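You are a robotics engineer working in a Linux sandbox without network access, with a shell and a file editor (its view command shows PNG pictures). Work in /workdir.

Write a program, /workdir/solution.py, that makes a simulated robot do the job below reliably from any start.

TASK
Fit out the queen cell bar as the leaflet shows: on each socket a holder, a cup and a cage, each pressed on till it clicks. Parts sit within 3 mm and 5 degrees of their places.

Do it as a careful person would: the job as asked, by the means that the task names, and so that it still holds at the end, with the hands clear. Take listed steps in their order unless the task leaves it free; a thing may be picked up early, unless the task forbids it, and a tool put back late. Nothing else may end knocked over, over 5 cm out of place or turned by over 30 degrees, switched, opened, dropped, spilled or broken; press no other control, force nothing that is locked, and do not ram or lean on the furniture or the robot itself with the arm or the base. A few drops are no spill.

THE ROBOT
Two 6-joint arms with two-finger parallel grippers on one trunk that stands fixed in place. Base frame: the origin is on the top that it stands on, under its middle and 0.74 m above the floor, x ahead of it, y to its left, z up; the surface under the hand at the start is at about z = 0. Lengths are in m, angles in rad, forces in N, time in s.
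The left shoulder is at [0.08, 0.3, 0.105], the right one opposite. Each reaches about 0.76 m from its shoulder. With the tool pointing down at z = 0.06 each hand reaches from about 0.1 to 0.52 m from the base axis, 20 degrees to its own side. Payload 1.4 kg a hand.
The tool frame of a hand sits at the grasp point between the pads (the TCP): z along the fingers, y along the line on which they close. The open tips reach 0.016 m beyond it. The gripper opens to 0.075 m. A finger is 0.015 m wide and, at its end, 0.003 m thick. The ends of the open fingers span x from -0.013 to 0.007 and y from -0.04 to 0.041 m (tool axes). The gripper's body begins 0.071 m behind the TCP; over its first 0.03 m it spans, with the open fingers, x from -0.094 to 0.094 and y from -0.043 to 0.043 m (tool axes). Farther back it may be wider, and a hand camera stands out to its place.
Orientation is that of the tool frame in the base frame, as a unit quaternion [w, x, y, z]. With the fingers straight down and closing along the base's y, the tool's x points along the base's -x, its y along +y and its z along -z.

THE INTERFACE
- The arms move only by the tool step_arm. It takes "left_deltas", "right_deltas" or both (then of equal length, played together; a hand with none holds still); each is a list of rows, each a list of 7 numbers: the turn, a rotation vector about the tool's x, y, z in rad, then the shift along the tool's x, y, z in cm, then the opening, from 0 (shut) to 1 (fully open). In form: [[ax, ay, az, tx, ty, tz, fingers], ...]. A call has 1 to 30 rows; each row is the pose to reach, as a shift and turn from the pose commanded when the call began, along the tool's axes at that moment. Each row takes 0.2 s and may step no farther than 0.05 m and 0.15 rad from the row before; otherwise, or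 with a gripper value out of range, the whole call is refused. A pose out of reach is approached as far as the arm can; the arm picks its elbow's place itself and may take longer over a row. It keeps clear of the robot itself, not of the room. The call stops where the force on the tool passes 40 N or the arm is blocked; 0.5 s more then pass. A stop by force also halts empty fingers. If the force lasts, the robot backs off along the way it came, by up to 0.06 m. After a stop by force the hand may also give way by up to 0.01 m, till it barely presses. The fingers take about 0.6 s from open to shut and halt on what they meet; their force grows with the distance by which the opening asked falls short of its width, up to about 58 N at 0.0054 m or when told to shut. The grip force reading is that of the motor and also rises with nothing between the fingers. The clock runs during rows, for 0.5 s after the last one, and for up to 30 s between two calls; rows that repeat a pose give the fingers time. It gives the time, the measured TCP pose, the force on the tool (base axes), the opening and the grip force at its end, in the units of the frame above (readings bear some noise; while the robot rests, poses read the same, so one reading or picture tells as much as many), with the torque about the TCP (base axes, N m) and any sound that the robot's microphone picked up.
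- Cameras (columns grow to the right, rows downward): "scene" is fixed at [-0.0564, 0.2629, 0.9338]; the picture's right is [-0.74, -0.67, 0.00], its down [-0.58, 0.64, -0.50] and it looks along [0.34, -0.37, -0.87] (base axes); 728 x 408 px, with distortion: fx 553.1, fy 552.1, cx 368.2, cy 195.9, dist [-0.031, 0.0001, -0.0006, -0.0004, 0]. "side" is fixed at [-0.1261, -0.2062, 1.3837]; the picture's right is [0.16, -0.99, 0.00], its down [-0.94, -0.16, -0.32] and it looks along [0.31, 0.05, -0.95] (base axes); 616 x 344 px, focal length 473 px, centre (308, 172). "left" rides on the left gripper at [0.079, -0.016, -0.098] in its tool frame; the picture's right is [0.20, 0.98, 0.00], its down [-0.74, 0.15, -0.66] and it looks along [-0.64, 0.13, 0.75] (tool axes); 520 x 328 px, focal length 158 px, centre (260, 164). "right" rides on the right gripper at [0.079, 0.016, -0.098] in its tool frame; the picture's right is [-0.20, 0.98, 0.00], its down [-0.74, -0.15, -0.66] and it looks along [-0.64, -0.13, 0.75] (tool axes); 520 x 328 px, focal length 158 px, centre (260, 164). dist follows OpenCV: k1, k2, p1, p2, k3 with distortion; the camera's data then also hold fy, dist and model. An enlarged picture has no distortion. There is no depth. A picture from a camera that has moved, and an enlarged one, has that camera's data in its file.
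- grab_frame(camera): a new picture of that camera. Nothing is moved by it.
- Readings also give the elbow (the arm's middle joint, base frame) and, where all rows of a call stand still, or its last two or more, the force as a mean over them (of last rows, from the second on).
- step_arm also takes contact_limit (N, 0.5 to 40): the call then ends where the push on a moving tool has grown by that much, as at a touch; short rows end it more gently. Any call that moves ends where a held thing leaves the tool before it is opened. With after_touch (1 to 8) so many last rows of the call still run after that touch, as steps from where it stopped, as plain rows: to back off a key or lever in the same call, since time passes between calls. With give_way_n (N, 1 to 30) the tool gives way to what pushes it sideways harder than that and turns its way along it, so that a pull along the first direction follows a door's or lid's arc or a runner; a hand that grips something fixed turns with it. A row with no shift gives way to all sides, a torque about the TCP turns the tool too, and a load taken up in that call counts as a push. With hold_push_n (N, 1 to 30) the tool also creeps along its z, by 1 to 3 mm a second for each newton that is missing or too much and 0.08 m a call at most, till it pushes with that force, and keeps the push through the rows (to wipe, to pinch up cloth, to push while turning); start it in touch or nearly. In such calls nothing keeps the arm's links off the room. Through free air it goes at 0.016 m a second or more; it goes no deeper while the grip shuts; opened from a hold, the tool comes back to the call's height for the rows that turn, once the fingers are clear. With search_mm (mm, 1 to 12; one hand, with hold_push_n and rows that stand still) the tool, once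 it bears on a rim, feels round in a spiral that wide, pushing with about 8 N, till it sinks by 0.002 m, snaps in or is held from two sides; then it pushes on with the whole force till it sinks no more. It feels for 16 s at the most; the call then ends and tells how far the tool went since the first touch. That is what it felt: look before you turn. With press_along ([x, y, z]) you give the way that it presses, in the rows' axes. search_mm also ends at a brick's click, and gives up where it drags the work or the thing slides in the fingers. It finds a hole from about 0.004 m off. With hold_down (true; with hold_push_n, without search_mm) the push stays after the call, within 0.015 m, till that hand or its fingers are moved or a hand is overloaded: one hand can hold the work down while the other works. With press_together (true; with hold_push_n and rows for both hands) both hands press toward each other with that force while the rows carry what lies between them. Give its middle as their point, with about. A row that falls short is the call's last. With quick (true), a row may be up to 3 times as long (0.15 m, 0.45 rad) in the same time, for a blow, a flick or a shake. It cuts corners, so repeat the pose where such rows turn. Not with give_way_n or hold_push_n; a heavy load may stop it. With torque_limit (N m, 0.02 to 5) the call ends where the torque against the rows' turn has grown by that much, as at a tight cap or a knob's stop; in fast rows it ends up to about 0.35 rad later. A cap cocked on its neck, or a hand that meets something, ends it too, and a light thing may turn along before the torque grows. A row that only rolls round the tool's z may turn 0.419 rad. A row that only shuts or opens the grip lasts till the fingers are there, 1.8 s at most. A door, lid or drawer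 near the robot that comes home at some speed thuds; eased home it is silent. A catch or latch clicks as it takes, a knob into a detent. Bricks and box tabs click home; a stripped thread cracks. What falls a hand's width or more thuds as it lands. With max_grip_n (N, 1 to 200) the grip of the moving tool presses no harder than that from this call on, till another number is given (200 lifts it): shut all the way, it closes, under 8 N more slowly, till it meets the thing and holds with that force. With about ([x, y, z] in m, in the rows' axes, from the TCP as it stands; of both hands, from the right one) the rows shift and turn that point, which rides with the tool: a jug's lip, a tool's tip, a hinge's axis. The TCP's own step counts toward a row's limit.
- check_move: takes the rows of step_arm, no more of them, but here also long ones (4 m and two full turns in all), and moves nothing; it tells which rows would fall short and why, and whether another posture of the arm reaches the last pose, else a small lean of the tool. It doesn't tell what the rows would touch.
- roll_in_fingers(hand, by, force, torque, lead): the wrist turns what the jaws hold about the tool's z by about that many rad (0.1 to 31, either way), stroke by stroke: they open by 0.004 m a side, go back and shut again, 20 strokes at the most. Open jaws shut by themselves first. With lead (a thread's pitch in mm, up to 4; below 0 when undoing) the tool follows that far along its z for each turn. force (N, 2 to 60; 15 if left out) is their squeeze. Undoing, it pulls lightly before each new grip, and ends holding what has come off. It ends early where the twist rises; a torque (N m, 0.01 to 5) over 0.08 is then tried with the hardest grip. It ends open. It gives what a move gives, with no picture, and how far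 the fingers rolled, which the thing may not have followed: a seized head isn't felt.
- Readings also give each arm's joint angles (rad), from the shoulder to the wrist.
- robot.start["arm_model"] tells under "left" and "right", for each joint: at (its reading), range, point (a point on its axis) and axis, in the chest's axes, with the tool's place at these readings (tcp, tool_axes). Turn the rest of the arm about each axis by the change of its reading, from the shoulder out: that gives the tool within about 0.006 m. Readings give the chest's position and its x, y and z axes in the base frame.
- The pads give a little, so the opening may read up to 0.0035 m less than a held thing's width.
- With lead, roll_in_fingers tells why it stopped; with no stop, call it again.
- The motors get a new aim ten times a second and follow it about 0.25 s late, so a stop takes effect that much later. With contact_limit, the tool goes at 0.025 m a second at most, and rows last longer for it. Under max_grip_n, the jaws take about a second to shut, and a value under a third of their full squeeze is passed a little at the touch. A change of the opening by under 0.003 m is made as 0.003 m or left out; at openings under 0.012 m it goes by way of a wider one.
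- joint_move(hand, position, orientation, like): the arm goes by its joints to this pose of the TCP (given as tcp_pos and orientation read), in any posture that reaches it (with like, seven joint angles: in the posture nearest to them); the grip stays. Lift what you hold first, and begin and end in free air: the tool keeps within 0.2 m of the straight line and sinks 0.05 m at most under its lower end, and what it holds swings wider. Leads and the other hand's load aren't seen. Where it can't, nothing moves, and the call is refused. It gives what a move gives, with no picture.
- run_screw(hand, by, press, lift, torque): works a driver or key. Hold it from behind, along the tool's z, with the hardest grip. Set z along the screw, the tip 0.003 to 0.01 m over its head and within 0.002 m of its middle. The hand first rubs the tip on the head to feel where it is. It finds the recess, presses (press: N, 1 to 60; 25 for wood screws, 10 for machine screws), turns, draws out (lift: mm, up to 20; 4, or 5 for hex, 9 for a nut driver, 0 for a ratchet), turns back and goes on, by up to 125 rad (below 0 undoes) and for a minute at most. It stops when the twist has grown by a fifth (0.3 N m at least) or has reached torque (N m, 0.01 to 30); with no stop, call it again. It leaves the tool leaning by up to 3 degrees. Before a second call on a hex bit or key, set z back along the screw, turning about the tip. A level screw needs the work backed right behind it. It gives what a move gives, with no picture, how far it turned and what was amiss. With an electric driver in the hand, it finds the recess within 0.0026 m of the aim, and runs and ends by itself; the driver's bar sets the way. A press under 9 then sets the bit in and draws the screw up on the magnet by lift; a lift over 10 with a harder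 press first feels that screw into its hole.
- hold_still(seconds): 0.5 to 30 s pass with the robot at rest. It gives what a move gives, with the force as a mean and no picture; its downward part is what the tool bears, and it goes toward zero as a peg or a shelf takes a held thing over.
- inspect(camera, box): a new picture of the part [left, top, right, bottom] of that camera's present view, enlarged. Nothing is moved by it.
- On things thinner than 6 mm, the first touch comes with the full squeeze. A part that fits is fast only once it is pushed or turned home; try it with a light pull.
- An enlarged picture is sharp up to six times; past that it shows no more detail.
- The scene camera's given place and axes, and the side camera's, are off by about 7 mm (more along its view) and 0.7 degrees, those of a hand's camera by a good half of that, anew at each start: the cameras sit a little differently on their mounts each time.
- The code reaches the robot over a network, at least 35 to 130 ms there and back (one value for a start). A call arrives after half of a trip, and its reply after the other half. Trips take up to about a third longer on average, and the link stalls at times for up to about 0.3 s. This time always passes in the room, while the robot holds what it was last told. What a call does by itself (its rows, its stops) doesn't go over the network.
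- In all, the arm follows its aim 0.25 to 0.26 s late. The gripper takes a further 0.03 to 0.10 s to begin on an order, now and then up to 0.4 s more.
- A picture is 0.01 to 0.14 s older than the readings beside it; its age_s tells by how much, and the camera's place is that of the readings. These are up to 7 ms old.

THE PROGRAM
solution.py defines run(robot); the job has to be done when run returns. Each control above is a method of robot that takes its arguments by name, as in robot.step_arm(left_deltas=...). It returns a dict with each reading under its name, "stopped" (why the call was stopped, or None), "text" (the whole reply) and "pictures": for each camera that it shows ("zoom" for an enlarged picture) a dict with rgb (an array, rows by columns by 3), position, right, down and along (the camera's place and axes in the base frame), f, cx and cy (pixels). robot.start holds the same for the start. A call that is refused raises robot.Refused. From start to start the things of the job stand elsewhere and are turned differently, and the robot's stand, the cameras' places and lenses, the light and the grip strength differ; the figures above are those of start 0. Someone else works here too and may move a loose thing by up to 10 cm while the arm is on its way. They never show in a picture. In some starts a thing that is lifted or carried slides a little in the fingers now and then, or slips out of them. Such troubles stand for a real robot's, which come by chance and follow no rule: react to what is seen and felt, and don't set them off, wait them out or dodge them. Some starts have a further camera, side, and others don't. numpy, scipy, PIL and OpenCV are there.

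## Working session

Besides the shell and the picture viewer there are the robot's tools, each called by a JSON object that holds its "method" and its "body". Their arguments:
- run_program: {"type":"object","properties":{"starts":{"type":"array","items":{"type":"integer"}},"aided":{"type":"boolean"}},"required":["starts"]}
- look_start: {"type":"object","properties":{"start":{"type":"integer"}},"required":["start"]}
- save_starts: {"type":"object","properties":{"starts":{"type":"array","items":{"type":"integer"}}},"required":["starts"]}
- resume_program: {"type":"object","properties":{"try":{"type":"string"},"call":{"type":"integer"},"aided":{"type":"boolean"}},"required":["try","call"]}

Start 0 reads:
time_s: 0.0
left_tcp_pos: [0.397, 0.294, 0.1115]
left_orientation: [-0.006, -0.005, 1.0, -0.007]
left_force: [1.1, 0.2, 0.5]
left_wrist_torque: [-0.02, -0.01, 0.0]
left_finger_gap: 0.075
left_grasp_force: 0.0
left_joint angles: [0.009, 0.438, 0.0, 1.346, 1.372, 1.557, 0.019]
left_elbow: [0.192, 0.299, 0.344]
right_tcp_pos: [0.3994, -0.2938, 0.1206]
right_orientation: [-0.009, 0.004, 1.0, 0.005]
right_force: [-0.2, -0.5, -0.7]
right_wrist_torque: [0.0, -0.02, 0.04]
right_finger_gap: 0.075
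right_grasp_force: 0.0
right_joint angles: [0.01, 0.454, 0.0, 1.286, 1.419, 1.56, 0.019]
right_elbow: [0.1961, -0.299, 0.342]
chest position: [-0.0, -0.0001, 0.1052]
chest axes: [[1.0, 0.0, 0.0], [0.0, 1.0, 0.0], [0.0, 0.0, 1.0]]
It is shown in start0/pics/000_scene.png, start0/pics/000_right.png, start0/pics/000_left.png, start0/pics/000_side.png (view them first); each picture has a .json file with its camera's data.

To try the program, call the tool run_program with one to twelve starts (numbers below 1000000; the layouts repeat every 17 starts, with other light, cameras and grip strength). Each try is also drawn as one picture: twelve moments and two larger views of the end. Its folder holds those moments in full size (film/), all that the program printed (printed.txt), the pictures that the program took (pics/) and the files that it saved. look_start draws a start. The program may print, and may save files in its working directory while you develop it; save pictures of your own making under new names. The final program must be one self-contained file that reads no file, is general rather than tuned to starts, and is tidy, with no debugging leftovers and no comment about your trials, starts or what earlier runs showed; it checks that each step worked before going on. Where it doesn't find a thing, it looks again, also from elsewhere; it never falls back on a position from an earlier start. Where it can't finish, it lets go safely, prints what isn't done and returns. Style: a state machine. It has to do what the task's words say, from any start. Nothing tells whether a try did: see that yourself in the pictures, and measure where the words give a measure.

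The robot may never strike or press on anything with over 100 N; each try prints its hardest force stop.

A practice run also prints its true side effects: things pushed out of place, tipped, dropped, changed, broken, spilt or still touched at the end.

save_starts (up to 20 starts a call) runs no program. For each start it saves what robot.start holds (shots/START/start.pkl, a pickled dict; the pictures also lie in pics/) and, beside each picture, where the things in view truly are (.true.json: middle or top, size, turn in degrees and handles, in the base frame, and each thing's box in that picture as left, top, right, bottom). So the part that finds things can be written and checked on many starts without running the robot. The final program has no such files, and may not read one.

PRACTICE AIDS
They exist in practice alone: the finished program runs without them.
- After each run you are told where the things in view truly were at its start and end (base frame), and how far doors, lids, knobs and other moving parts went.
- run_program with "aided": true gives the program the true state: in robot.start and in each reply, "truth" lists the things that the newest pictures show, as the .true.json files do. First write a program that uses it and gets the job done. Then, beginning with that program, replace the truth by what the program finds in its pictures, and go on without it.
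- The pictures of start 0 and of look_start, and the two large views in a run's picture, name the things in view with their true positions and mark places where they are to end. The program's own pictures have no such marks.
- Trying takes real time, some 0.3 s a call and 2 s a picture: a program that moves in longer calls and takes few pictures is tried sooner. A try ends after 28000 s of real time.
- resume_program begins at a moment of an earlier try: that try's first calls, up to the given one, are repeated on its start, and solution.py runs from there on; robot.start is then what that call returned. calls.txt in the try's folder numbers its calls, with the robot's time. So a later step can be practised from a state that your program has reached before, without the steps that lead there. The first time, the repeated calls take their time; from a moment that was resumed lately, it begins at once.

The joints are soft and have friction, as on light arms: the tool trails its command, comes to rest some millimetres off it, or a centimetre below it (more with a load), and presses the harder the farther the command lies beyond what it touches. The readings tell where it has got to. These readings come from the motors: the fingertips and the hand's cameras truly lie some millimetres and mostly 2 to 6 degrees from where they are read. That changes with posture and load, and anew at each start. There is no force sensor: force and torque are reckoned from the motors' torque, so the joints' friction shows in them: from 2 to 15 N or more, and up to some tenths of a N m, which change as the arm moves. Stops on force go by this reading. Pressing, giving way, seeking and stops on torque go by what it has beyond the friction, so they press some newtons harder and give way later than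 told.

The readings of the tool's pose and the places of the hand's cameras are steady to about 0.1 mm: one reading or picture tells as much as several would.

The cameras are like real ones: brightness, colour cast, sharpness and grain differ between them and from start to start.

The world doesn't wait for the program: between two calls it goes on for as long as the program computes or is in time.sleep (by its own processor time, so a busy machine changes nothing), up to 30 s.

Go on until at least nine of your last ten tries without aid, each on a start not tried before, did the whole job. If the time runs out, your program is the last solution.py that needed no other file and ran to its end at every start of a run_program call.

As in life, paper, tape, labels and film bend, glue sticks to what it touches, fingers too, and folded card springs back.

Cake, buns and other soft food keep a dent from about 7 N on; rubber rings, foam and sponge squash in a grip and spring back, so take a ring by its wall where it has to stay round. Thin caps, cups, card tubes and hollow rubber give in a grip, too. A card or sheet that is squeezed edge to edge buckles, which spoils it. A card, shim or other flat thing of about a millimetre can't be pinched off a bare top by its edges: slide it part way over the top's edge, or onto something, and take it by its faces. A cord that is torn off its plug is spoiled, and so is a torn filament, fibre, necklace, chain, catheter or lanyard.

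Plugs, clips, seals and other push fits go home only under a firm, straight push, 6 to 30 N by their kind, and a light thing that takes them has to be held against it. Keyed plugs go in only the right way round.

```bash
cd /workdir; ls -laR . | head -50; for f in start0/pics/*.json; do echo $f; cat $f; echo; done; nproc; python3 -V; pip list 2>/dev/null
```

```text
.:
total 16
drwxr-xr-x  4 agent agent 4096 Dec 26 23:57 .
drwxr-xr-x 22 root  root  4096 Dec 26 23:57 ..
drwxr-xr-x  2 agent agent 4096 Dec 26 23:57 pics
drwxr-xr-x  3 agent agent 4096 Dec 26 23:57 start0

./pics:
total 8
drwxr-xr-x 2 agent agent 4096 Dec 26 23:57 .
drwxr-xr-x 4 agent agent 4096 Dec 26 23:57 ..

./start0:
total 12
drwxr-xr-x 3 agent agent 4096 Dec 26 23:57 .
drwxr-xr-x 4 agent agent 4096 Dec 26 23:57 ..
drwxr-xr-x 2 agent agent 4096 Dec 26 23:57 pics

./start0/pics:
total 1292
drwxr-xr-x 2 agent agent   4096 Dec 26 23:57 .
drwxr-xr-x 3 agent agent   4096 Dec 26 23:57 ..
-rw-r--r-- 1 agent agent    198 Jan  1  1970 000_left.json
-rw-r--r-- 1 agent agent 189516 Jan  1  1970 000_left.png
-rw-r--r-- 1 agent agent    199 Jan  1  1970 000_right.json
-rw-r--r-- 1 agent agent 257536 Jan  1  1970 000_right.png
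-rw-r--r-- 1 agent agent    279 Jan  1  1970 000_scene.json
-rw-r--r-- 1 agent agent 510885 Jan  1  1970 000_scene.png
-rw-r--r-- 1 agent agent    199 Jan  1  1970 000_side.json
-rw-r--r-- 1 agent agent 335632 Jan  1  1970 000_side.png
start0/pics/000_left.json
{"position": [0.319, 0.2791, 0.2101], "right": [-0.2136, 0.9769, -0.0104], "down": [0.7456, 0.1699, 0.6443], "along": [0.6312, 0.1298, -0.7647], "f": 158.0, "cx": 260.0, "cy": 164.0, "age_s": 0.017}
start0/pics/000_right.json
{"position": [0.3233, -0.2777, 0.2204], "right": [0.2108, 0.9775, 0.0079], "down": [0.7487, -0.1666, 0.6416], "along": [0.6285, -0.1294, -0.767], "f": 158.0, "cx": 260.0, "cy": 164.0, "age_s": 0.049}
start0/pics/000_scene.json
{"position": [-0.0564, 0.2629, 0.9338], "right": [-0.7382, -0.6746, 0.0], "down": [-0.5848, 0.6399, -0.4985], "along": [0.3363, -0.3679, -0.8669], "f": 553.1, "cx": 368.2, "cy": 195.9, "fy": 552.1, "dist": [-0.031, 0.0001, -0.0006, -0.0004, 0], "model": "radial", "age_s": 0.045}
start0/pics/000_side.json
{"position": [-0.1261, -0.2062, 1.3837], "right": [0.1642, -0.9864, 0.0], "down": [-0.936, -0.1558, -0.3157], "along": [0.3114, 0.0518, -0.9489], "f": 472.6, "cx": 308.0, "cy": 172.0, "age_s": 0.018}
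2
Python 3.13.15
```

View /workdir/start0/pics/000_scene.png

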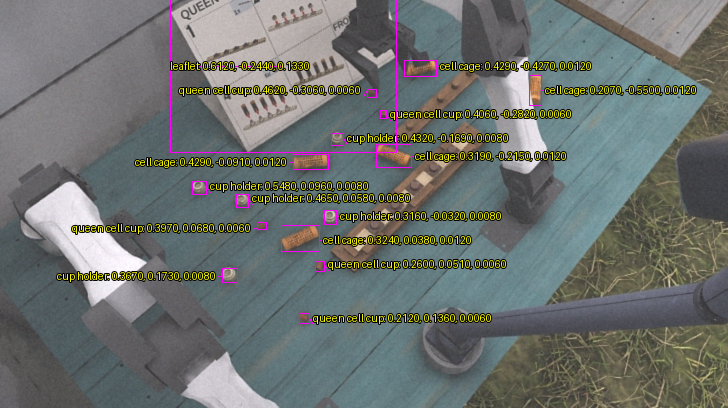

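View /workdir/start0/pics/000_right.png

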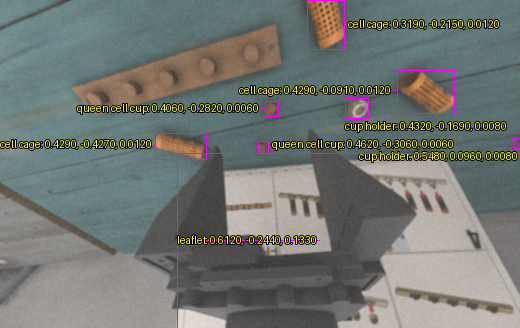

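View /workdir/start0/pics/000_left.png

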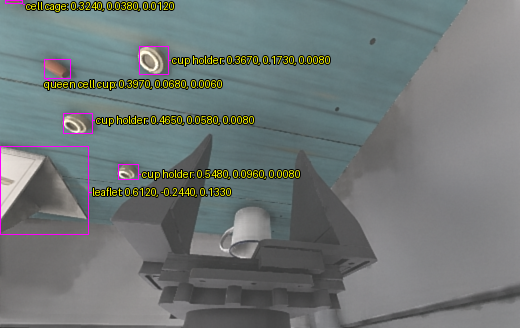

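View /workdir/start0/pics/000_side.png

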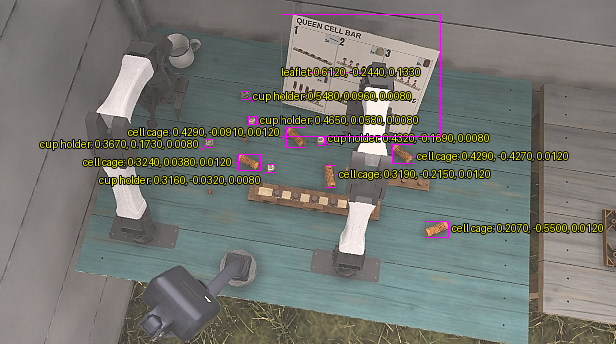

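{"method": "save_starts", "body": {"starts": [0,1,2,3,4,5,6,7,8,9,10,11,12,13,14,15,16]}}

```text
shots/0: start.pkl, pics/000_scene.true.json, pics/000_right.true.json, pics/000_left.true.json, pics/000_side.true.json
shots/1: start.pkl, pics/000_scene.true.json, pics/000_right.true.json, pics/000_left.true.json, pics/000_side.true.json
shots/2: start.pkl, pics/000_scene.true.json, pics/000_right.true.json, pics/000_left.true.json, pics/000_side.true.json
shots/3: start.pkl, pics/000_scene.true.json, pics/000_right.true.json, pics/000_left.true.json, pics/000_side.true.json
shots/4: start.pkl, pics/000_scene.true.json, pics/000_right.true.json, pics/000_left.true.json, pics/000_side.true.json
shots/5: start.pkl, pics/000_scene.true.json, pics/000_right.true.json, pics/000_left.true.json, pics/000_side.true.json
shots/6: start.pkl, pics/000_scene.true.json, pics/000_right.true.json, pics/000_left.true.json, pics/000_side.true.json
shots/7: start.pkl, pics/000_scene.true.json, pics/000_right.true.json, pics/000_left.true.json, pics/000_side.true.json
shots/8: start.pkl, pics/000_scene.true.json, pics/000_right.true.json, pics/000_left.true.json, pics/000_side.true.json
shots/9: start.pkl, pics/000_scene.true.json, pics/000_right.true.json, pics/000_left.true.json, pics/000_side.true.json
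shots/10: start.pkl, pics/000_scene.true.json, pics/000_right.true.json, pics/000_left.true.json, pics/000_side.true.json
shots/11: start.pkl, pics/000_scene.true.json, pics/000_right.true.json, pics/000_left.true.json, pics/000_side.true.json
shots/12: start.pkl, pics/000_scene.true.json, pics/000_right.true.json, pics/000_left.true.json, pics/000_side.true.json
shots/13: start.pkl, pics/000_scene.true.json, pics/000_right.true.json, pics/000_left.true.json, pics/000_side.true.json
shots/14: start.pkl, pics/000_scene.true.json, pics/000_right.true.json, pics/000_left.true.json, pics/000_side.true.json
shots/15: start.pkl, pics/000_scene.true.json, pics/000_right.true.json, pics/000_left.true.json, pics/000_side.true.json
shots/16: start.pkl, pics/000_scene.true.json, pics/000_right.true.json, pics/000_left.true.json, pics/000_side.true.json
```

```bash
cd /workdir; ls shots/0/pics; cat shots/0/pics/000_scene.true.json; echo; cat shots/0/pics/000_side.true.json; python3 -c "
import pickle
d=pickle.load(open('shots/0/start.pkl','rb'))
for k,v in d.items():
    if k=='pictures':
        for c,p in v.items(): print(c,{a:(b if a!='rgb' else b.shape) for a,b in p.items()})
    else: print(k,':',v)
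"; free -g; python3 -c "import numpy,scipy,cv2,PIL;print(numpy.__version__,scipy.__version__,cv2.__version__,PIL.__version__)"; python3 -c "import torch"; python3 -c "import mujoco"; which gcc g++ cc
```

```text
000_left.json
000_left.png
000_left.true.json
000_right.json
000_right.png
000_right.true.json
000_scene.json
000_scene.png
000_scene.true.json
000_side.json
000_side.png
000_side.true.json
{"time_s": 0.0, "things": [{"name": "cup holder", "centre": [0.316, -0.032, 0.008], "size": [0.024, 0.024, 0.016], "yaw": -165.0, "tilt": 0, "foot_top_z": [0.0, 0.017], "box": [324, 210, 336, 224]}, {"name": "queen cell cup", "centre": [0.212, 0.136, 0.006], "size": [0.012, 0.012, 0.014], "yaw": 10.0, "tilt": 90, "foot_top_z": [0.0, 0.012], "box": [299, 313, 309, 323]}, {"name": "cell cage", "centre": [0.324, 0.038, 0.012], "size": [0.023, 0.023, 0.066], "yaw": 161.0, "tilt": 90, "foot_top_z": [-0.001, 0.025], "box": [281, 225, 319, 251]}, {"name": "cup holder", "centre": [0.432, -0.169, 0.008], "size": [0.024, 0.024, 0.016], "yaw": 177.0, "tilt": 0, "foot_top_z": [0.0, 0.017], "box": [331, 133, 343, 145]}, {"name": "queen cell cup", "centre": [0.26, 0.051, 0.006], "size": [0.012, 0.012, 0.014], "yaw": -66.0, "tilt": 90, "foot_top_z": [0.0, 0.012], "box": [315, 261, 324, 271]}, {"name": "cell cage", "centre": [0.207, -0.55, 0.012], "size": [0.023, 0.023, 0.066], "yaw": -149.0, "tilt": 90, "foot_top_z": [-0.001, 0.024], "box": [529, 75, 541, 105]}, {"name": "cup holder", "centre": [0.367, 0.173, 0.008], "size": [0.024, 0.024, 0.016], "yaw": -149.0, "tilt": 0, "foot_top_z": [0.0, 0.017], "box": [222, 268, 237, 282]}, {"name": "queen cell cup", "centre": [0.462, -0.306, 0.006], "size": [0.012, 0.012, 0.014], "yaw": -175.0, "tilt": 90, "foot_top_z": [0.0, 0.012], "box": [367, 89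, 376, 97]}, {"name": "cell cage", "centre": [0.319, -0.215, 0.012], "size": [0.023, 0.023, 0.066], "yaw": 107.0, "tilt": 90, "foot_top_z": [-0.001, 0.024], "box": [376, 144, 411, 167]}, {"name": "cup holder", "centre": [0.465, 0.058, 0.008], "size": [0.024, 0.024, 0.016], "yaw": -5.0, "tilt": 0, "foot_top_z": [0.0, 0.017], "box": [236, 194, 248, 207]}, {"name": "queen cell cup", "centre": [0.397, 0.068, 0.006], "size": [0.012, 0.012, 0.014], "yaw": 55.0, "tilt": 90, "foot_top_z": [0.0, 0.012], "box": [257, 222, 266, 229]}, {"name": "cell cage", "centre": [0.429, -0.091, 0.012], "size": [0.023, 0.023, 0.066], "yaw": 141.0, "tilt": 90, "foot_top_z": [-0.002, 0.025], "box": [293, 154, 328, 169]}, {"name": "cup holder", "centre": [0.548, 0.096, 0.008], "size": [0.024, 0.024, 0.016], "yaw": 151.0, "tilt": 0, "foot_top_z": [0.0, 0.017], "box": [192, 181, 206, 194]}, {"name": "queen cell cup", "centre": [0.406, -0.282, 0.006], "size": [0.012, 0.012, 0.014], "yaw": -50.0, "tilt": 90, "foot_top_z": [0.0, 0.012], "box": [380, 110, 386, 118]}, {"name": "cell cage", "centre": [0.429, -0.427, 0.012], "size": [0.023, 0.023, 0.066], "yaw": -33.0, "tilt": 90, "foot_top_z": [-0.002, 0.025], "box": [404, 60, 436, 76]}, {"name": "leaflet", "centre": [0.612, -0.244, 0.133], "size": [0.42, 0.193, 0.265], "yaw": -97.0, "tilt": 0, "foot_top_z": [0.0, 0.265], "box": [170, -22, 396, 152]}]}
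{"time_s": 0.0, "things": [{"name": "cup holder", "centre": [0.316, -0.032, 0.008], "size": [0.024, 0.024, 0.016], "yaw": -165.0, "tilt": 0, "foot_top_z": [0.0, 0.017], "box": [267, 164, 275, 172]}, {"name": "queen cell cup", "centre": [0.212, 0.136, 0.006], "size": [0.012, 0.012, 0.014], "yaw": 10.0, "tilt": 90, "foot_top_z": [0.0, 0.012]}, {"name": "cell cage", "centre": [0.324, 0.038, 0.012], "size": [0.023, 0.023, 0.066], "yaw": 161.0, "tilt": 90, "foot_top_z": [-0.001, 0.025], "box": [238, 154, 260, 170]}, {"name": "cup holder", "centre": [0.432, -0.169, 0.008], "size": [0.024, 0.024, 0.016], "yaw": 177.0, "tilt": 0, "foot_top_z": [0.0, 0.017], "box": [317, 136, 324, 145]}, {"name": "queen cell cup", "centre": [0.26, 0.051, 0.006], "size": [0.012, 0.012, 0.014], "yaw": -66.0, "tilt": 90, "foot_top_z": [0.0, 0.012]}, {"name": "cell cage", "centre": [0.207, -0.55, 0.012], "size": [0.023, 0.023, 0.066], "yaw": -149.0, "tilt": 90, "foot_top_z": [-0.001, 0.024], "box": [425, 221, 448, 237]}, {"name": "cup holder", "centre": [0.367, 0.173, 0.008], "size": [0.024, 0.024, 0.016], "yaw": -149.0, "tilt": 0, "foot_top_z": [0.0, 0.017], "box": [205, 139, 213, 147]}, {"name": "queen cell cup", "centre": [0.462, -0.306, 0.006], "size": [0.012, 0.012, 0.014], "yaw": -175.0, "tilt": 90, "foot_top_z": [0.0, 0.012]}, {"name": "cell cage", "centre": [0.319, -0.215, 0.012], "size": [0.023, 0.023, 0.066], "yaw": 107.0, "tilt": 90, "foot_top_z": [-0.001, 0.024], "box": [325, 165, 335, 187]}, {"name": "cup holder", "centre": [0.465, 0.058, 0.008], "size": [0.024, 0.024, 0.016], "yaw": -5.0, "tilt": 0, "foot_top_z": [0.0, 0.017], "box": [248, 116, 256, 124]}, {"name": "queen cell cup", "centre": [0.397, 0.068, 0.006], "size": [0.012, 0.012, 0.014], "yaw": 55.0, "tilt": 90, "foot_top_z": [0.0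, 0.012]}, {"name": "cell cage", "centre": [0.429, -0.091, 0.012], "size": [0.023, 0.023, 0.066], "yaw": 141.0, "tilt": 90, "foot_top_z": [-0.002, 0.025], "box": [286, 127, 305, 147]}, {"name": "cup holder", "centre": [0.548, 0.096, 0.008], "size": [0.024, 0.024, 0.016], "yaw": 151.0, "tilt": 0, "foot_top_z": [0.0, 0.017], "box": [241, 91, 249, 99]}, {"name": "queen cell cup", "centre": [0.406, -0.282, 0.006], "size": [0.012, 0.012, 0.014], "yaw": -50.0, "tilt": 90, "foot_top_z": [0.0, 0.012]}, {"name": "cell cage", "centre": [0.429, -0.427, 0.012], "size": [0.023, 0.023, 0.066], "yaw": -33.0, "tilt": 90, "foot_top_z": [-0.002, 0.025], "box": [392, 144, 413, 163]}, {"name": "leaflet", "centre": [0.612, -0.244, 0.133], "size": [0.42, 0.193, 0.265], "yaw": -97.0, "tilt": 0, "foot_top_z": [0.0, 0.265], "box": [281, 14, 440, 136]}]}stopped : None
text : time_s: 0.0
left_tcp_pos: [0.397, 0.294, 0.1115]
left_orientation: [-0.006, -0.005, 1.0, -0.007]
left_force: [1.1, 0.2, 0.5]
left_wrist_torque: [-0.02, -0.01, 0.0]
left_finger_gap: 0.075
left_grasp_force: 0.0
left_joint angles: [0.009, 0.438, 0.0, 1.346, 1.372, 1.557, 0.019]
left_elbow: [0.192, 0.299, 0.344]
right_tcp_pos: [0.3994, -0.2938, 0.1206]
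right_orientation: [-0.009, 0.004, 1.0, 0.005]
right_force: [-0.2, -0.5, -0.7]
right_wrist_torque: [0.0, -0.02, 0.04]
right_finger_gap: 0.075
right_grasp_force: 0.0
right_joint angles: [0.01, 0.454, 0.0, 1.286, 1.419, 1.56, 0.019]
right_elbow: [0.1961, -0.299, 0.342]
chest position: [-0.0, -0.0001, 0.1052]
chest axes: [[1.0, 0.0, 0.0], [0.0, 1.0, 0.0], [0.0, 0.0, 1.0]]
time_s : 0.0
left_tcp_pos : [0.397, 0.294, 0.1115]
left_orientation : [-0.006, -0.005, 1.0, -0.007]
left_force : [1.1, 0.2, 0.5]
left_wrist_torque : [-0.02, -0.01, 0.0]
left_finger_gap : 0.075
left_grasp_force : 0.0
left_joint angles : [0.009, 0.438, 0.0, 1.346, 1.372, 1.557, 0.019]
left_elbow : [0.192, 0.299, 0.344]
right_tcp_pos : [0.3994, -0.2938, 0.1206]
right_orientation : [-0.009, 0.004, 1.0, 0.005]
right_force : [-0.2, -0.5, -0.7]
right_wrist_torque : [0.0, -0.02, 0.04]
right_finger_gap : 0.075
right_grasp_force : 0.0
right_joint angles : [0.01, 0.454, 0.0, 1.286, 1.419, 1.56, 0.019]
right_elbow : [0.1961, -0.299, 0.342]
chest position : [-0.0, -0.0001, 0.1052]
chest axes : [[1.0, 0.0, 0.0], [0.0, 1.0, 0.0], [0.0, 0.0, 1.0]]
scene {'position': array([-0.0564,  0.2629,  0.9338]), 'right': array([-0.7382, -0.6746,  0.    ]), 'down': array([-0.5848,  0.6399, -0.4985]), 'along': array([ 0.3363, -0.3679, -0.8669]), 'f': 553.1, 'cx': 368.2, 'cy': 195.9, 'fy': 552.1, 'dist': array([-0.031 ,  0.0001, -0.0006, -0.0004,  0.    ]), 'model': 'radial', 'age_s': 0.045, 'rgb': (408, 728, 3)}
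right {'position': array([ 0.3233, -0.2777,  0.2204]), 'right': array([0.2108, 0.9775, 0.0079]), 'down': array([ 0.7487, -0.1666,  0.6416]), 'along': array([ 0.6285, -0.1294, -0.767 ]), 'f': 158.0, 'cx': 260.0, 'cy': 164.0, 'age_s': 0.049, 'rgb': (328, 520, 3)}
left {'position': array([0.319 , 0.2791, 0.2101]), 'right': array([-0.2136,  0.9769, -0.0104]), 'down': array([0.7456, 0.1699, 0.6443]), 'along': array([ 0.6312,  0.1298, -0.7647]), 'f': 158.0, 'cx': 260.0, 'cy': 164.0, 'age_s': 0.017, 'rgb': (328, 520, 3)}
side {'position': array([-0.1261, -0.2062,  1.3837]), 'right': array([ 0.1642, -0.9864,  0.    ]), 'down': array([-0.936 , -0.1558, -0.3157]), 'along': array([ 0.3114,  0.0518, -0.9489]), 'f': 472.6, 'cx': 308.0, 'cy': 172.0, 'age_s': 0.018, 'rgb': (344, 616, 3)}
arm_model : {'left': {'at': [0.00873, 0.4372, 0.0, 1.34547, 1.37113, 1.55631, 0.0185], 'range': [[-2.58309, 3.01942], [-1.53589, 2.05949], [0.0, 0.0], [0.03491, 3.05433], [-1.53589, 1.53589], [0.03491, 3.10669], [-2.05949, 2.05949]], 'point': [[0.06, 0.3, -0.0409], [0.08, 0.2998, 0.0], [0.08, 0.2998, 0.0], [0.1918, 0.2988, 0.2392], [0.4439, 0.2966, 0.2463], [0.4825, 0.2963, 0.1718], [0.4426, 0.2962, 0.137]], 'axis': [[0.0, 0.0, -1.0], [0.0087, 1.0, 0.0], [0.0, 0.0, 0.0], [0.0087, 1.0, 0.0], [0.0087, 1.0, 0.0], [0.9999, -0.0087, -0.0124], [0.0125, 0.0144, 0.9998]], 'slides': [False, False, False, False, False, False, False], 'tcp': [0.3969, 0.2939, 0.0066], 'tool_axes': [[-0.9999, -0.0098, 0.0126], [-0.01, 0.9998, -0.0142], [-0.0125, -0.0144, -0.9998]]}, 'right': {'at': [0.0103, 0.45361, 0.0, 1.28613, 1.41825, 1.55963, 0.0192], 'range': [[-2.58309, 3.01942], [-1.53589, 2.05949], [0.0, 0.0], [0.03491, 3.05433], [-1.53589, 1.53589], [0.03491, 3.10669], [-2.05949, 2.05949]], 'point': [[0.06, -0.3, -0.0409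], [0.08, -0.2998, 0.0], [0.08, -0.2998, 0.0], [0.1957, -0.2986, 0.2373], [0.4473, -0.296, 0.2553], [0.4855, -0.2956, 0.1806], [0.4455, -0.2957, 0.146]], 'axis': [[0.0, 0.0, 1.0], [-0.0102, 0.9999, 0.0], [0.0, 0.0, 0.0], [-0.0102, 0.9999, 0.0], [-0.0102, 0.9999, 0.0], [-0.9998, -0.0102, 0.0165], [-0.0167, 0.011, -0.9998]], 'slides': [False, False, False, False, False, False, False], 'tcp': [0.3993, -0.2938, 0.0157], 'tool_axes': [[-0.9998, 0.009, 0.0168], [0.0091, 0.9999, 0.0108], [-0.0167, 0.011, -0.9998]]}}
               total        used        free      shared  buff/cache   available
Mem:               3           0           3           0           0           3
Swap:              0           0           0
2.3.5 1.16.1 4.12.0 12.3.0Traceback (most recent call last):
  File "<string>", line 1, in <module>
    import torch
ModuleNotFoundError: No module named 'torch'
which: no gcc in (/usr/local/sbin:/usr/local/bin:/usr/sbin:/usr/bin:/sbin:/bin)
which: no g++ in (/usr/local/sbin:/usr/local/bin:/usr/sbin:/usr/bin:/sbin:/bin)
which: no cc in (/usr/local/sbin:/usr/local/bin:/usr/sbin:/usr/bin:/sbin:/bin)
```

```bash
cd /workdir; cat > mont.py <<'E'
import sys, cv2, numpy as np
def mont(files, out, cols=2, scale=1.0):
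    ims=[cv2.imread(f) if isinstance(f,str) else f for f in files]
    ims=[cv2.resize(i,None,fx=scale,fy=scale,interpolation=cv2.INTER_CUBIC) if scale!=1 else i for i in ims]
    h=max(i.shape[0] for i in ims); w=max(i.shape[1] for i in ims)
    rows=(len(ims)+cols-1)//cols
    M=np.zeros((rows*h,cols*w,3),np.uint8)
    for k,i in enumerate(ims):
        r,c=divmod(k,cols); M[r*h:r*h+i.shape[0],c*w:c*w+i.shape[1]]=i
    cv2.imwrite(out,M)
if __name__=='__main__':
    mont(sys.argv[4:],sys.argv[1],int(sys.argv[2]),float(sys.argv[3]))
E
mkdir -p v; python3 mont.py v/a.png 2 1 shots/{0,1,2,3,4,5}/pics/000_scene.png;python3 mont.py v/b.png 2 1 shots/{6,7,8,9,10,11}/pics/000_scene.png;python3 mont.py v/c.png 2 1 shots/{12,13,14,15,16}/pics/000_scene.png
python3 - <<'E'
import json,pickle,numpy as np
for s in range(17):
    d=pickle.load(open(f'shots/{s}/start.pkl','rb'))
    t=json.load(open(f'shots/{s}/pics/000_scene.true.json'))['things']
    from collections import Counter
    print(s,list(d['pictures']),d['pictures']['scene']['position'],d['pictures']['scene']['f'],d['pictures']['scene']['rgb'].shape,d['pictures']['left']['f'],d['pictures']['left']['rgb'].shape,d['left_tcp_pos'],d['chest position'],dict(Counter((x['name'],x['tilt'],tuple(x['size'])) for x in t)))
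E
```

```text
0 ['scene', 'right', 'left', 'side'] [-0.0564  0.2629  0.9338] 553.1 (408, 728, 3) 158.0 (328, 520, 3) [0.397, 0.294, 0.1115] [-0.0, -0.0001, 0.1052] {('cup holder', 0, (0.024, 0.024, 0.016)): 5, ('queen cell cup', 90, (0.012, 0.012, 0.014)): 5, ('cell cage', 90, (0.023, 0.023, 0.066)): 5, ('leaflet', 0, (0.42, 0.193, 0.265)): 1}
1 ['scene', 'right', 'left', 'side'] [-0.0303  0.1384  0.997 ] 457.8 (408, 728, 3) 158.0 (328, 520, 3) [0.3949, 0.2929, 0.1158] [-0.0, 0.0003, 0.1052] {('cup holder', 0, (0.024, 0.024, 0.016)): 5, ('queen cell cup', 90, (0.012, 0.012, 0.014)): 5, ('cell cage', 90, (0.023, 0.023, 0.066)): 4, ('cell cage', 0, (0.023, 0.023, 0.066)): 1, ('leaflet', 0, (0.42, 0.193, 0.265)): 1}
2 ['scene', 'right', 'left', 'side'] [-0.3085 -1.1002  0.9343] 553.1 (408, 728, 3) 158.0 (328, 520, 3) [0.3976, 0.2939, 0.1129] [-0.0001, 0.0001, 0.1049] {('cup holder', 0, (0.024, 0.024, 0.016)): 5, ('queen cell cup', 90, (0.012, 0.012, 0.014)): 5, ('cell cage', 90, (0.023, 0.023, 0.066)): 5, ('cell bar', 0, (0.336, 0.024, 0.02)): 1}
3 ['scene', 'right', 'left', 'side'] [-0.3888  0.2197  0.9073] 553.1 (408, 728, 3) 158.0 (328, 520, 3) [0.3969, 0.2939, 0.1136] [0.0001, -0.0, 0.105] {('cup holder', 0, (0.024, 0.024, 0.016)): 5, ('queen cell cup', 90, (0.012, 0.012, 0.014)): 5, ('cell cage', 90, (0.023, 0.023, 0.066)): 5, ('enamel mug', 0, (0.118, 0.086, 0.08)): 1}
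4 ['scene', 'right', 'left', 'side'] [-0.2641 -0.7679  0.8701] 502.5 (408, 728, 3) 158.0 (328, 520, 3) [0.3983, 0.2932, 0.112] [0.0, 0.0, 0.1049] {('cup holder', 0, (0.024, 0.024, 0.016)): 5, ('queen cell cup', 90, (0.012, 0.012, 0.014)): 5, ('cell cage', 90, (0.023, 0.023, 0.066)): 4, ('cell cage', 79, (0.023, 0.023, 0.066)): 1, ('cell bar', 0, (0.336, 0.024, 0.02)): 1}
5 ['scene', 'right', 'left', 'side'] [-0.2164  0.4552  0.7094] 553.1 (408, 728, 3) 158.0 (328, 520, 3) [0.398, 0.2934, 0.1137] [0.0001, 0.0, 0.105] {('cup holder', 0, (0.024, 0.024, 0.016)): 5, ('queen cell cup', 90, (0.012, 0.012, 0.014)): 5, ('cell cage', 90, (0.023, 0.023, 0.066)): 5, ('leaflet', 0, (0.42, 0.193, 0.265)): 1}
6 ['scene', 'right', 'left', 'side'] [-0.2579  0.2145  0.9653] 526.0 (408, 728, 3) 158.0 (328, 520, 3) [0.3984, 0.2939, 0.1126] [-0.0001, -0.0001, 0.105] {('cup holder', 0, (0.024, 0.024, 0.016)): 5, ('queen cell cup', 90, (0.012, 0.012, 0.014)): 5, ('cell cage', 90, (0.023, 0.023, 0.066)): 5, ('cell bar', 0, (0.336, 0.024, 0.02)): 1}
7 ['scene', 'right', 'left', 'side'] [0.1141 0.7584 0.8564] 441.5 (408, 728, 3) 158.0 (328, 520, 3) [0.3975, 0.293, 0.1139] [-0.0002, 0.0001, 0.1051] {('cup holder', 0, (0.024, 0.024, 0.016)): 5, ('queen cell cup', 90, (0.012, 0.012, 0.014)): 5, ('cell cage', 90, (0.023, 0.023, 0.066)): 5, ('cell bar', 0, (0.336, 0.024, 0.02)): 1}
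8 ['scene', 'right', 'left', 'side'] [-0.2853 -0.6806  1.1669] 553.1 (408, 728, 3) 158.0 (328, 520, 3) [0.3979, 0.2929, 0.1126] [-0.0, -0.0, 0.1051] {('cup holder', 0, (0.024, 0.024, 0.016)): 5, ('queen cell cup', 90, (0.012, 0.012, 0.014)): 5, ('cell cage', 90, (0.023, 0.023, 0.066)): 5, ('leaflet', 0, (0.42, 0.193, 0.265)): 1}
9 ['scene', 'right', 'left', 'side'] [0.4188 0.3678 0.9176] 553.1 (408, 728, 3) 158.0 (328, 520, 3) [0.398, 0.2939, 0.1122] [0.0002, 0.0001, 0.105] {('cup holder', 0, (0.024, 0.024, 0.016)): 5, ('queen cell cup', 90, (0.012, 0.012, 0.014)): 5, ('cell cage', 90, (0.023, 0.023, 0.066)): 5, ('cell bar', 0, (0.336, 0.024, 0.02)): 1}
10 ['scene', 'right', 'left', 'side'] [0.2692 0.386  0.9599] 546.2 (408, 728, 3) 158.0 (328, 520, 3) [0.3982, 0.2924, 0.113] [-0.0, -0.0001, 0.105] {('cup holder', 0, (0.024, 0.024, 0.016)): 5, ('queen cell cup', 90, (0.012, 0.012, 0.014)): 5, ('cell cage', 90, (0.023, 0.023, 0.066)): 5, ('enamel mug', 0, (0.118, 0.086, 0.08)): 1}
11 ['scene', 'right', 'left', 'side'] [-0.0142 -0.7424  0.8219] 491.3 (408, 728, 3) 158.0 (328, 520, 3) [0.3971, 0.2932, 0.1123] [0.0, -0.0001, 0.105] {('cup holder', 0, (0.024, 0.024, 0.016)): 5, ('cell cage', 90, (0.023, 0.023, 0.066)): 5, ('queen cell cup', 90, (0.012, 0.012, 0.014)): 4, ('cell bar', 0, (0.336, 0.024, 0.02)): 1, ('leaflet', 0, (0.42, 0.193, 0.265)): 1}
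12 ['scene', 'right', 'left', 'side'] [-0.3518 -0.9939  0.9271] 553.1 (408, 728, 3) 158.0 (328, 520, 3) [0.397, 0.2931, 0.1138] [0.0001, -0.0001, 0.1049] {('cup holder', 0, (0.024, 0.024, 0.016)): 5, ('queen cell cup', 90, (0.012, 0.012, 0.014)): 4, ('cell cage', 90, (0.023, 0.023, 0.066)): 5, ('leaflet', 0, (0.42, 0.193, 0.265)): 1, ('enamel mug', 0, (0.118, 0.086, 0.08)): 1}
13 ['scene', 'right', 'left', 'side'] [ 0.0662 -1.2098  0.8079] 553.1 (408, 728, 3) 158.0 (328, 520, 3) [0.3984, 0.2924, 0.1126] [0.0002, 0.0, 0.1051] {('cup holder', 0, (0.024, 0.024, 0.016)): 5, ('queen cell cup', 90, (0.012, 0.012, 0.014)): 5, ('cell cage', 90, (0.023, 0.023, 0.066)): 5, ('leaflet', 0, (0.42, 0.193, 0.265)): 1}
14 ['scene', 'right', 'left', 'side'] [ 0.2304 -0.8437  0.3654] 553.1 (408, 728, 3) 158.0 (328, 520, 3) [0.3966, 0.2936, 0.11] [0.0, 0.0, 0.1052] {('cup holder', 0, (0.024, 0.024, 0.016)): 5, ('queen cell cup', 90, (0.012, 0.012, 0.014)): 5, ('cell cage', 90, (0.023, 0.023, 0.066)): 5, ('leaflet', 0, (0.42, 0.193, 0.265)): 1}
15 ['scene', 'right', 'left', 'side'] [-0.2688 -0.6108  0.8308] 522.5 (408, 728, 3) 158.0 (328, 520, 3) [0.3978, 0.2932, 0.1131] [0.0, 0.0001, 0.105] {('cup holder', 0, (0.024, 0.024, 0.016)): 5, ('queen cell cup', 90, (0.012, 0.012, 0.014)): 5, ('cell cage', 90, (0.023, 0.023, 0.066)): 5, ('leaflet', 0, (0.42, 0.193, 0.265)): 1}
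16 ['scene', 'right', 'left', 'side'] [-0.082   0.2747  0.9579] 553.1 (408, 728, 3) 158.0 (328, 520, 3) [0.3973, 0.2932, 0.1121] [-0.0002, 0.0001, 0.1052] {('cup holder', 0, (0.024, 0.024, 0.016)): 5, ('queen cell cup', 90, (0.012, 0.012, 0.014)): 5, ('cell cage', 90, (0.023, 0.023, 0.066)): 4, ('cell cage', 99, (0.023, 0.023, 0.066)): 1, ('leaflet', 0, (0.42, 0.193, 0.265)): 1}
```

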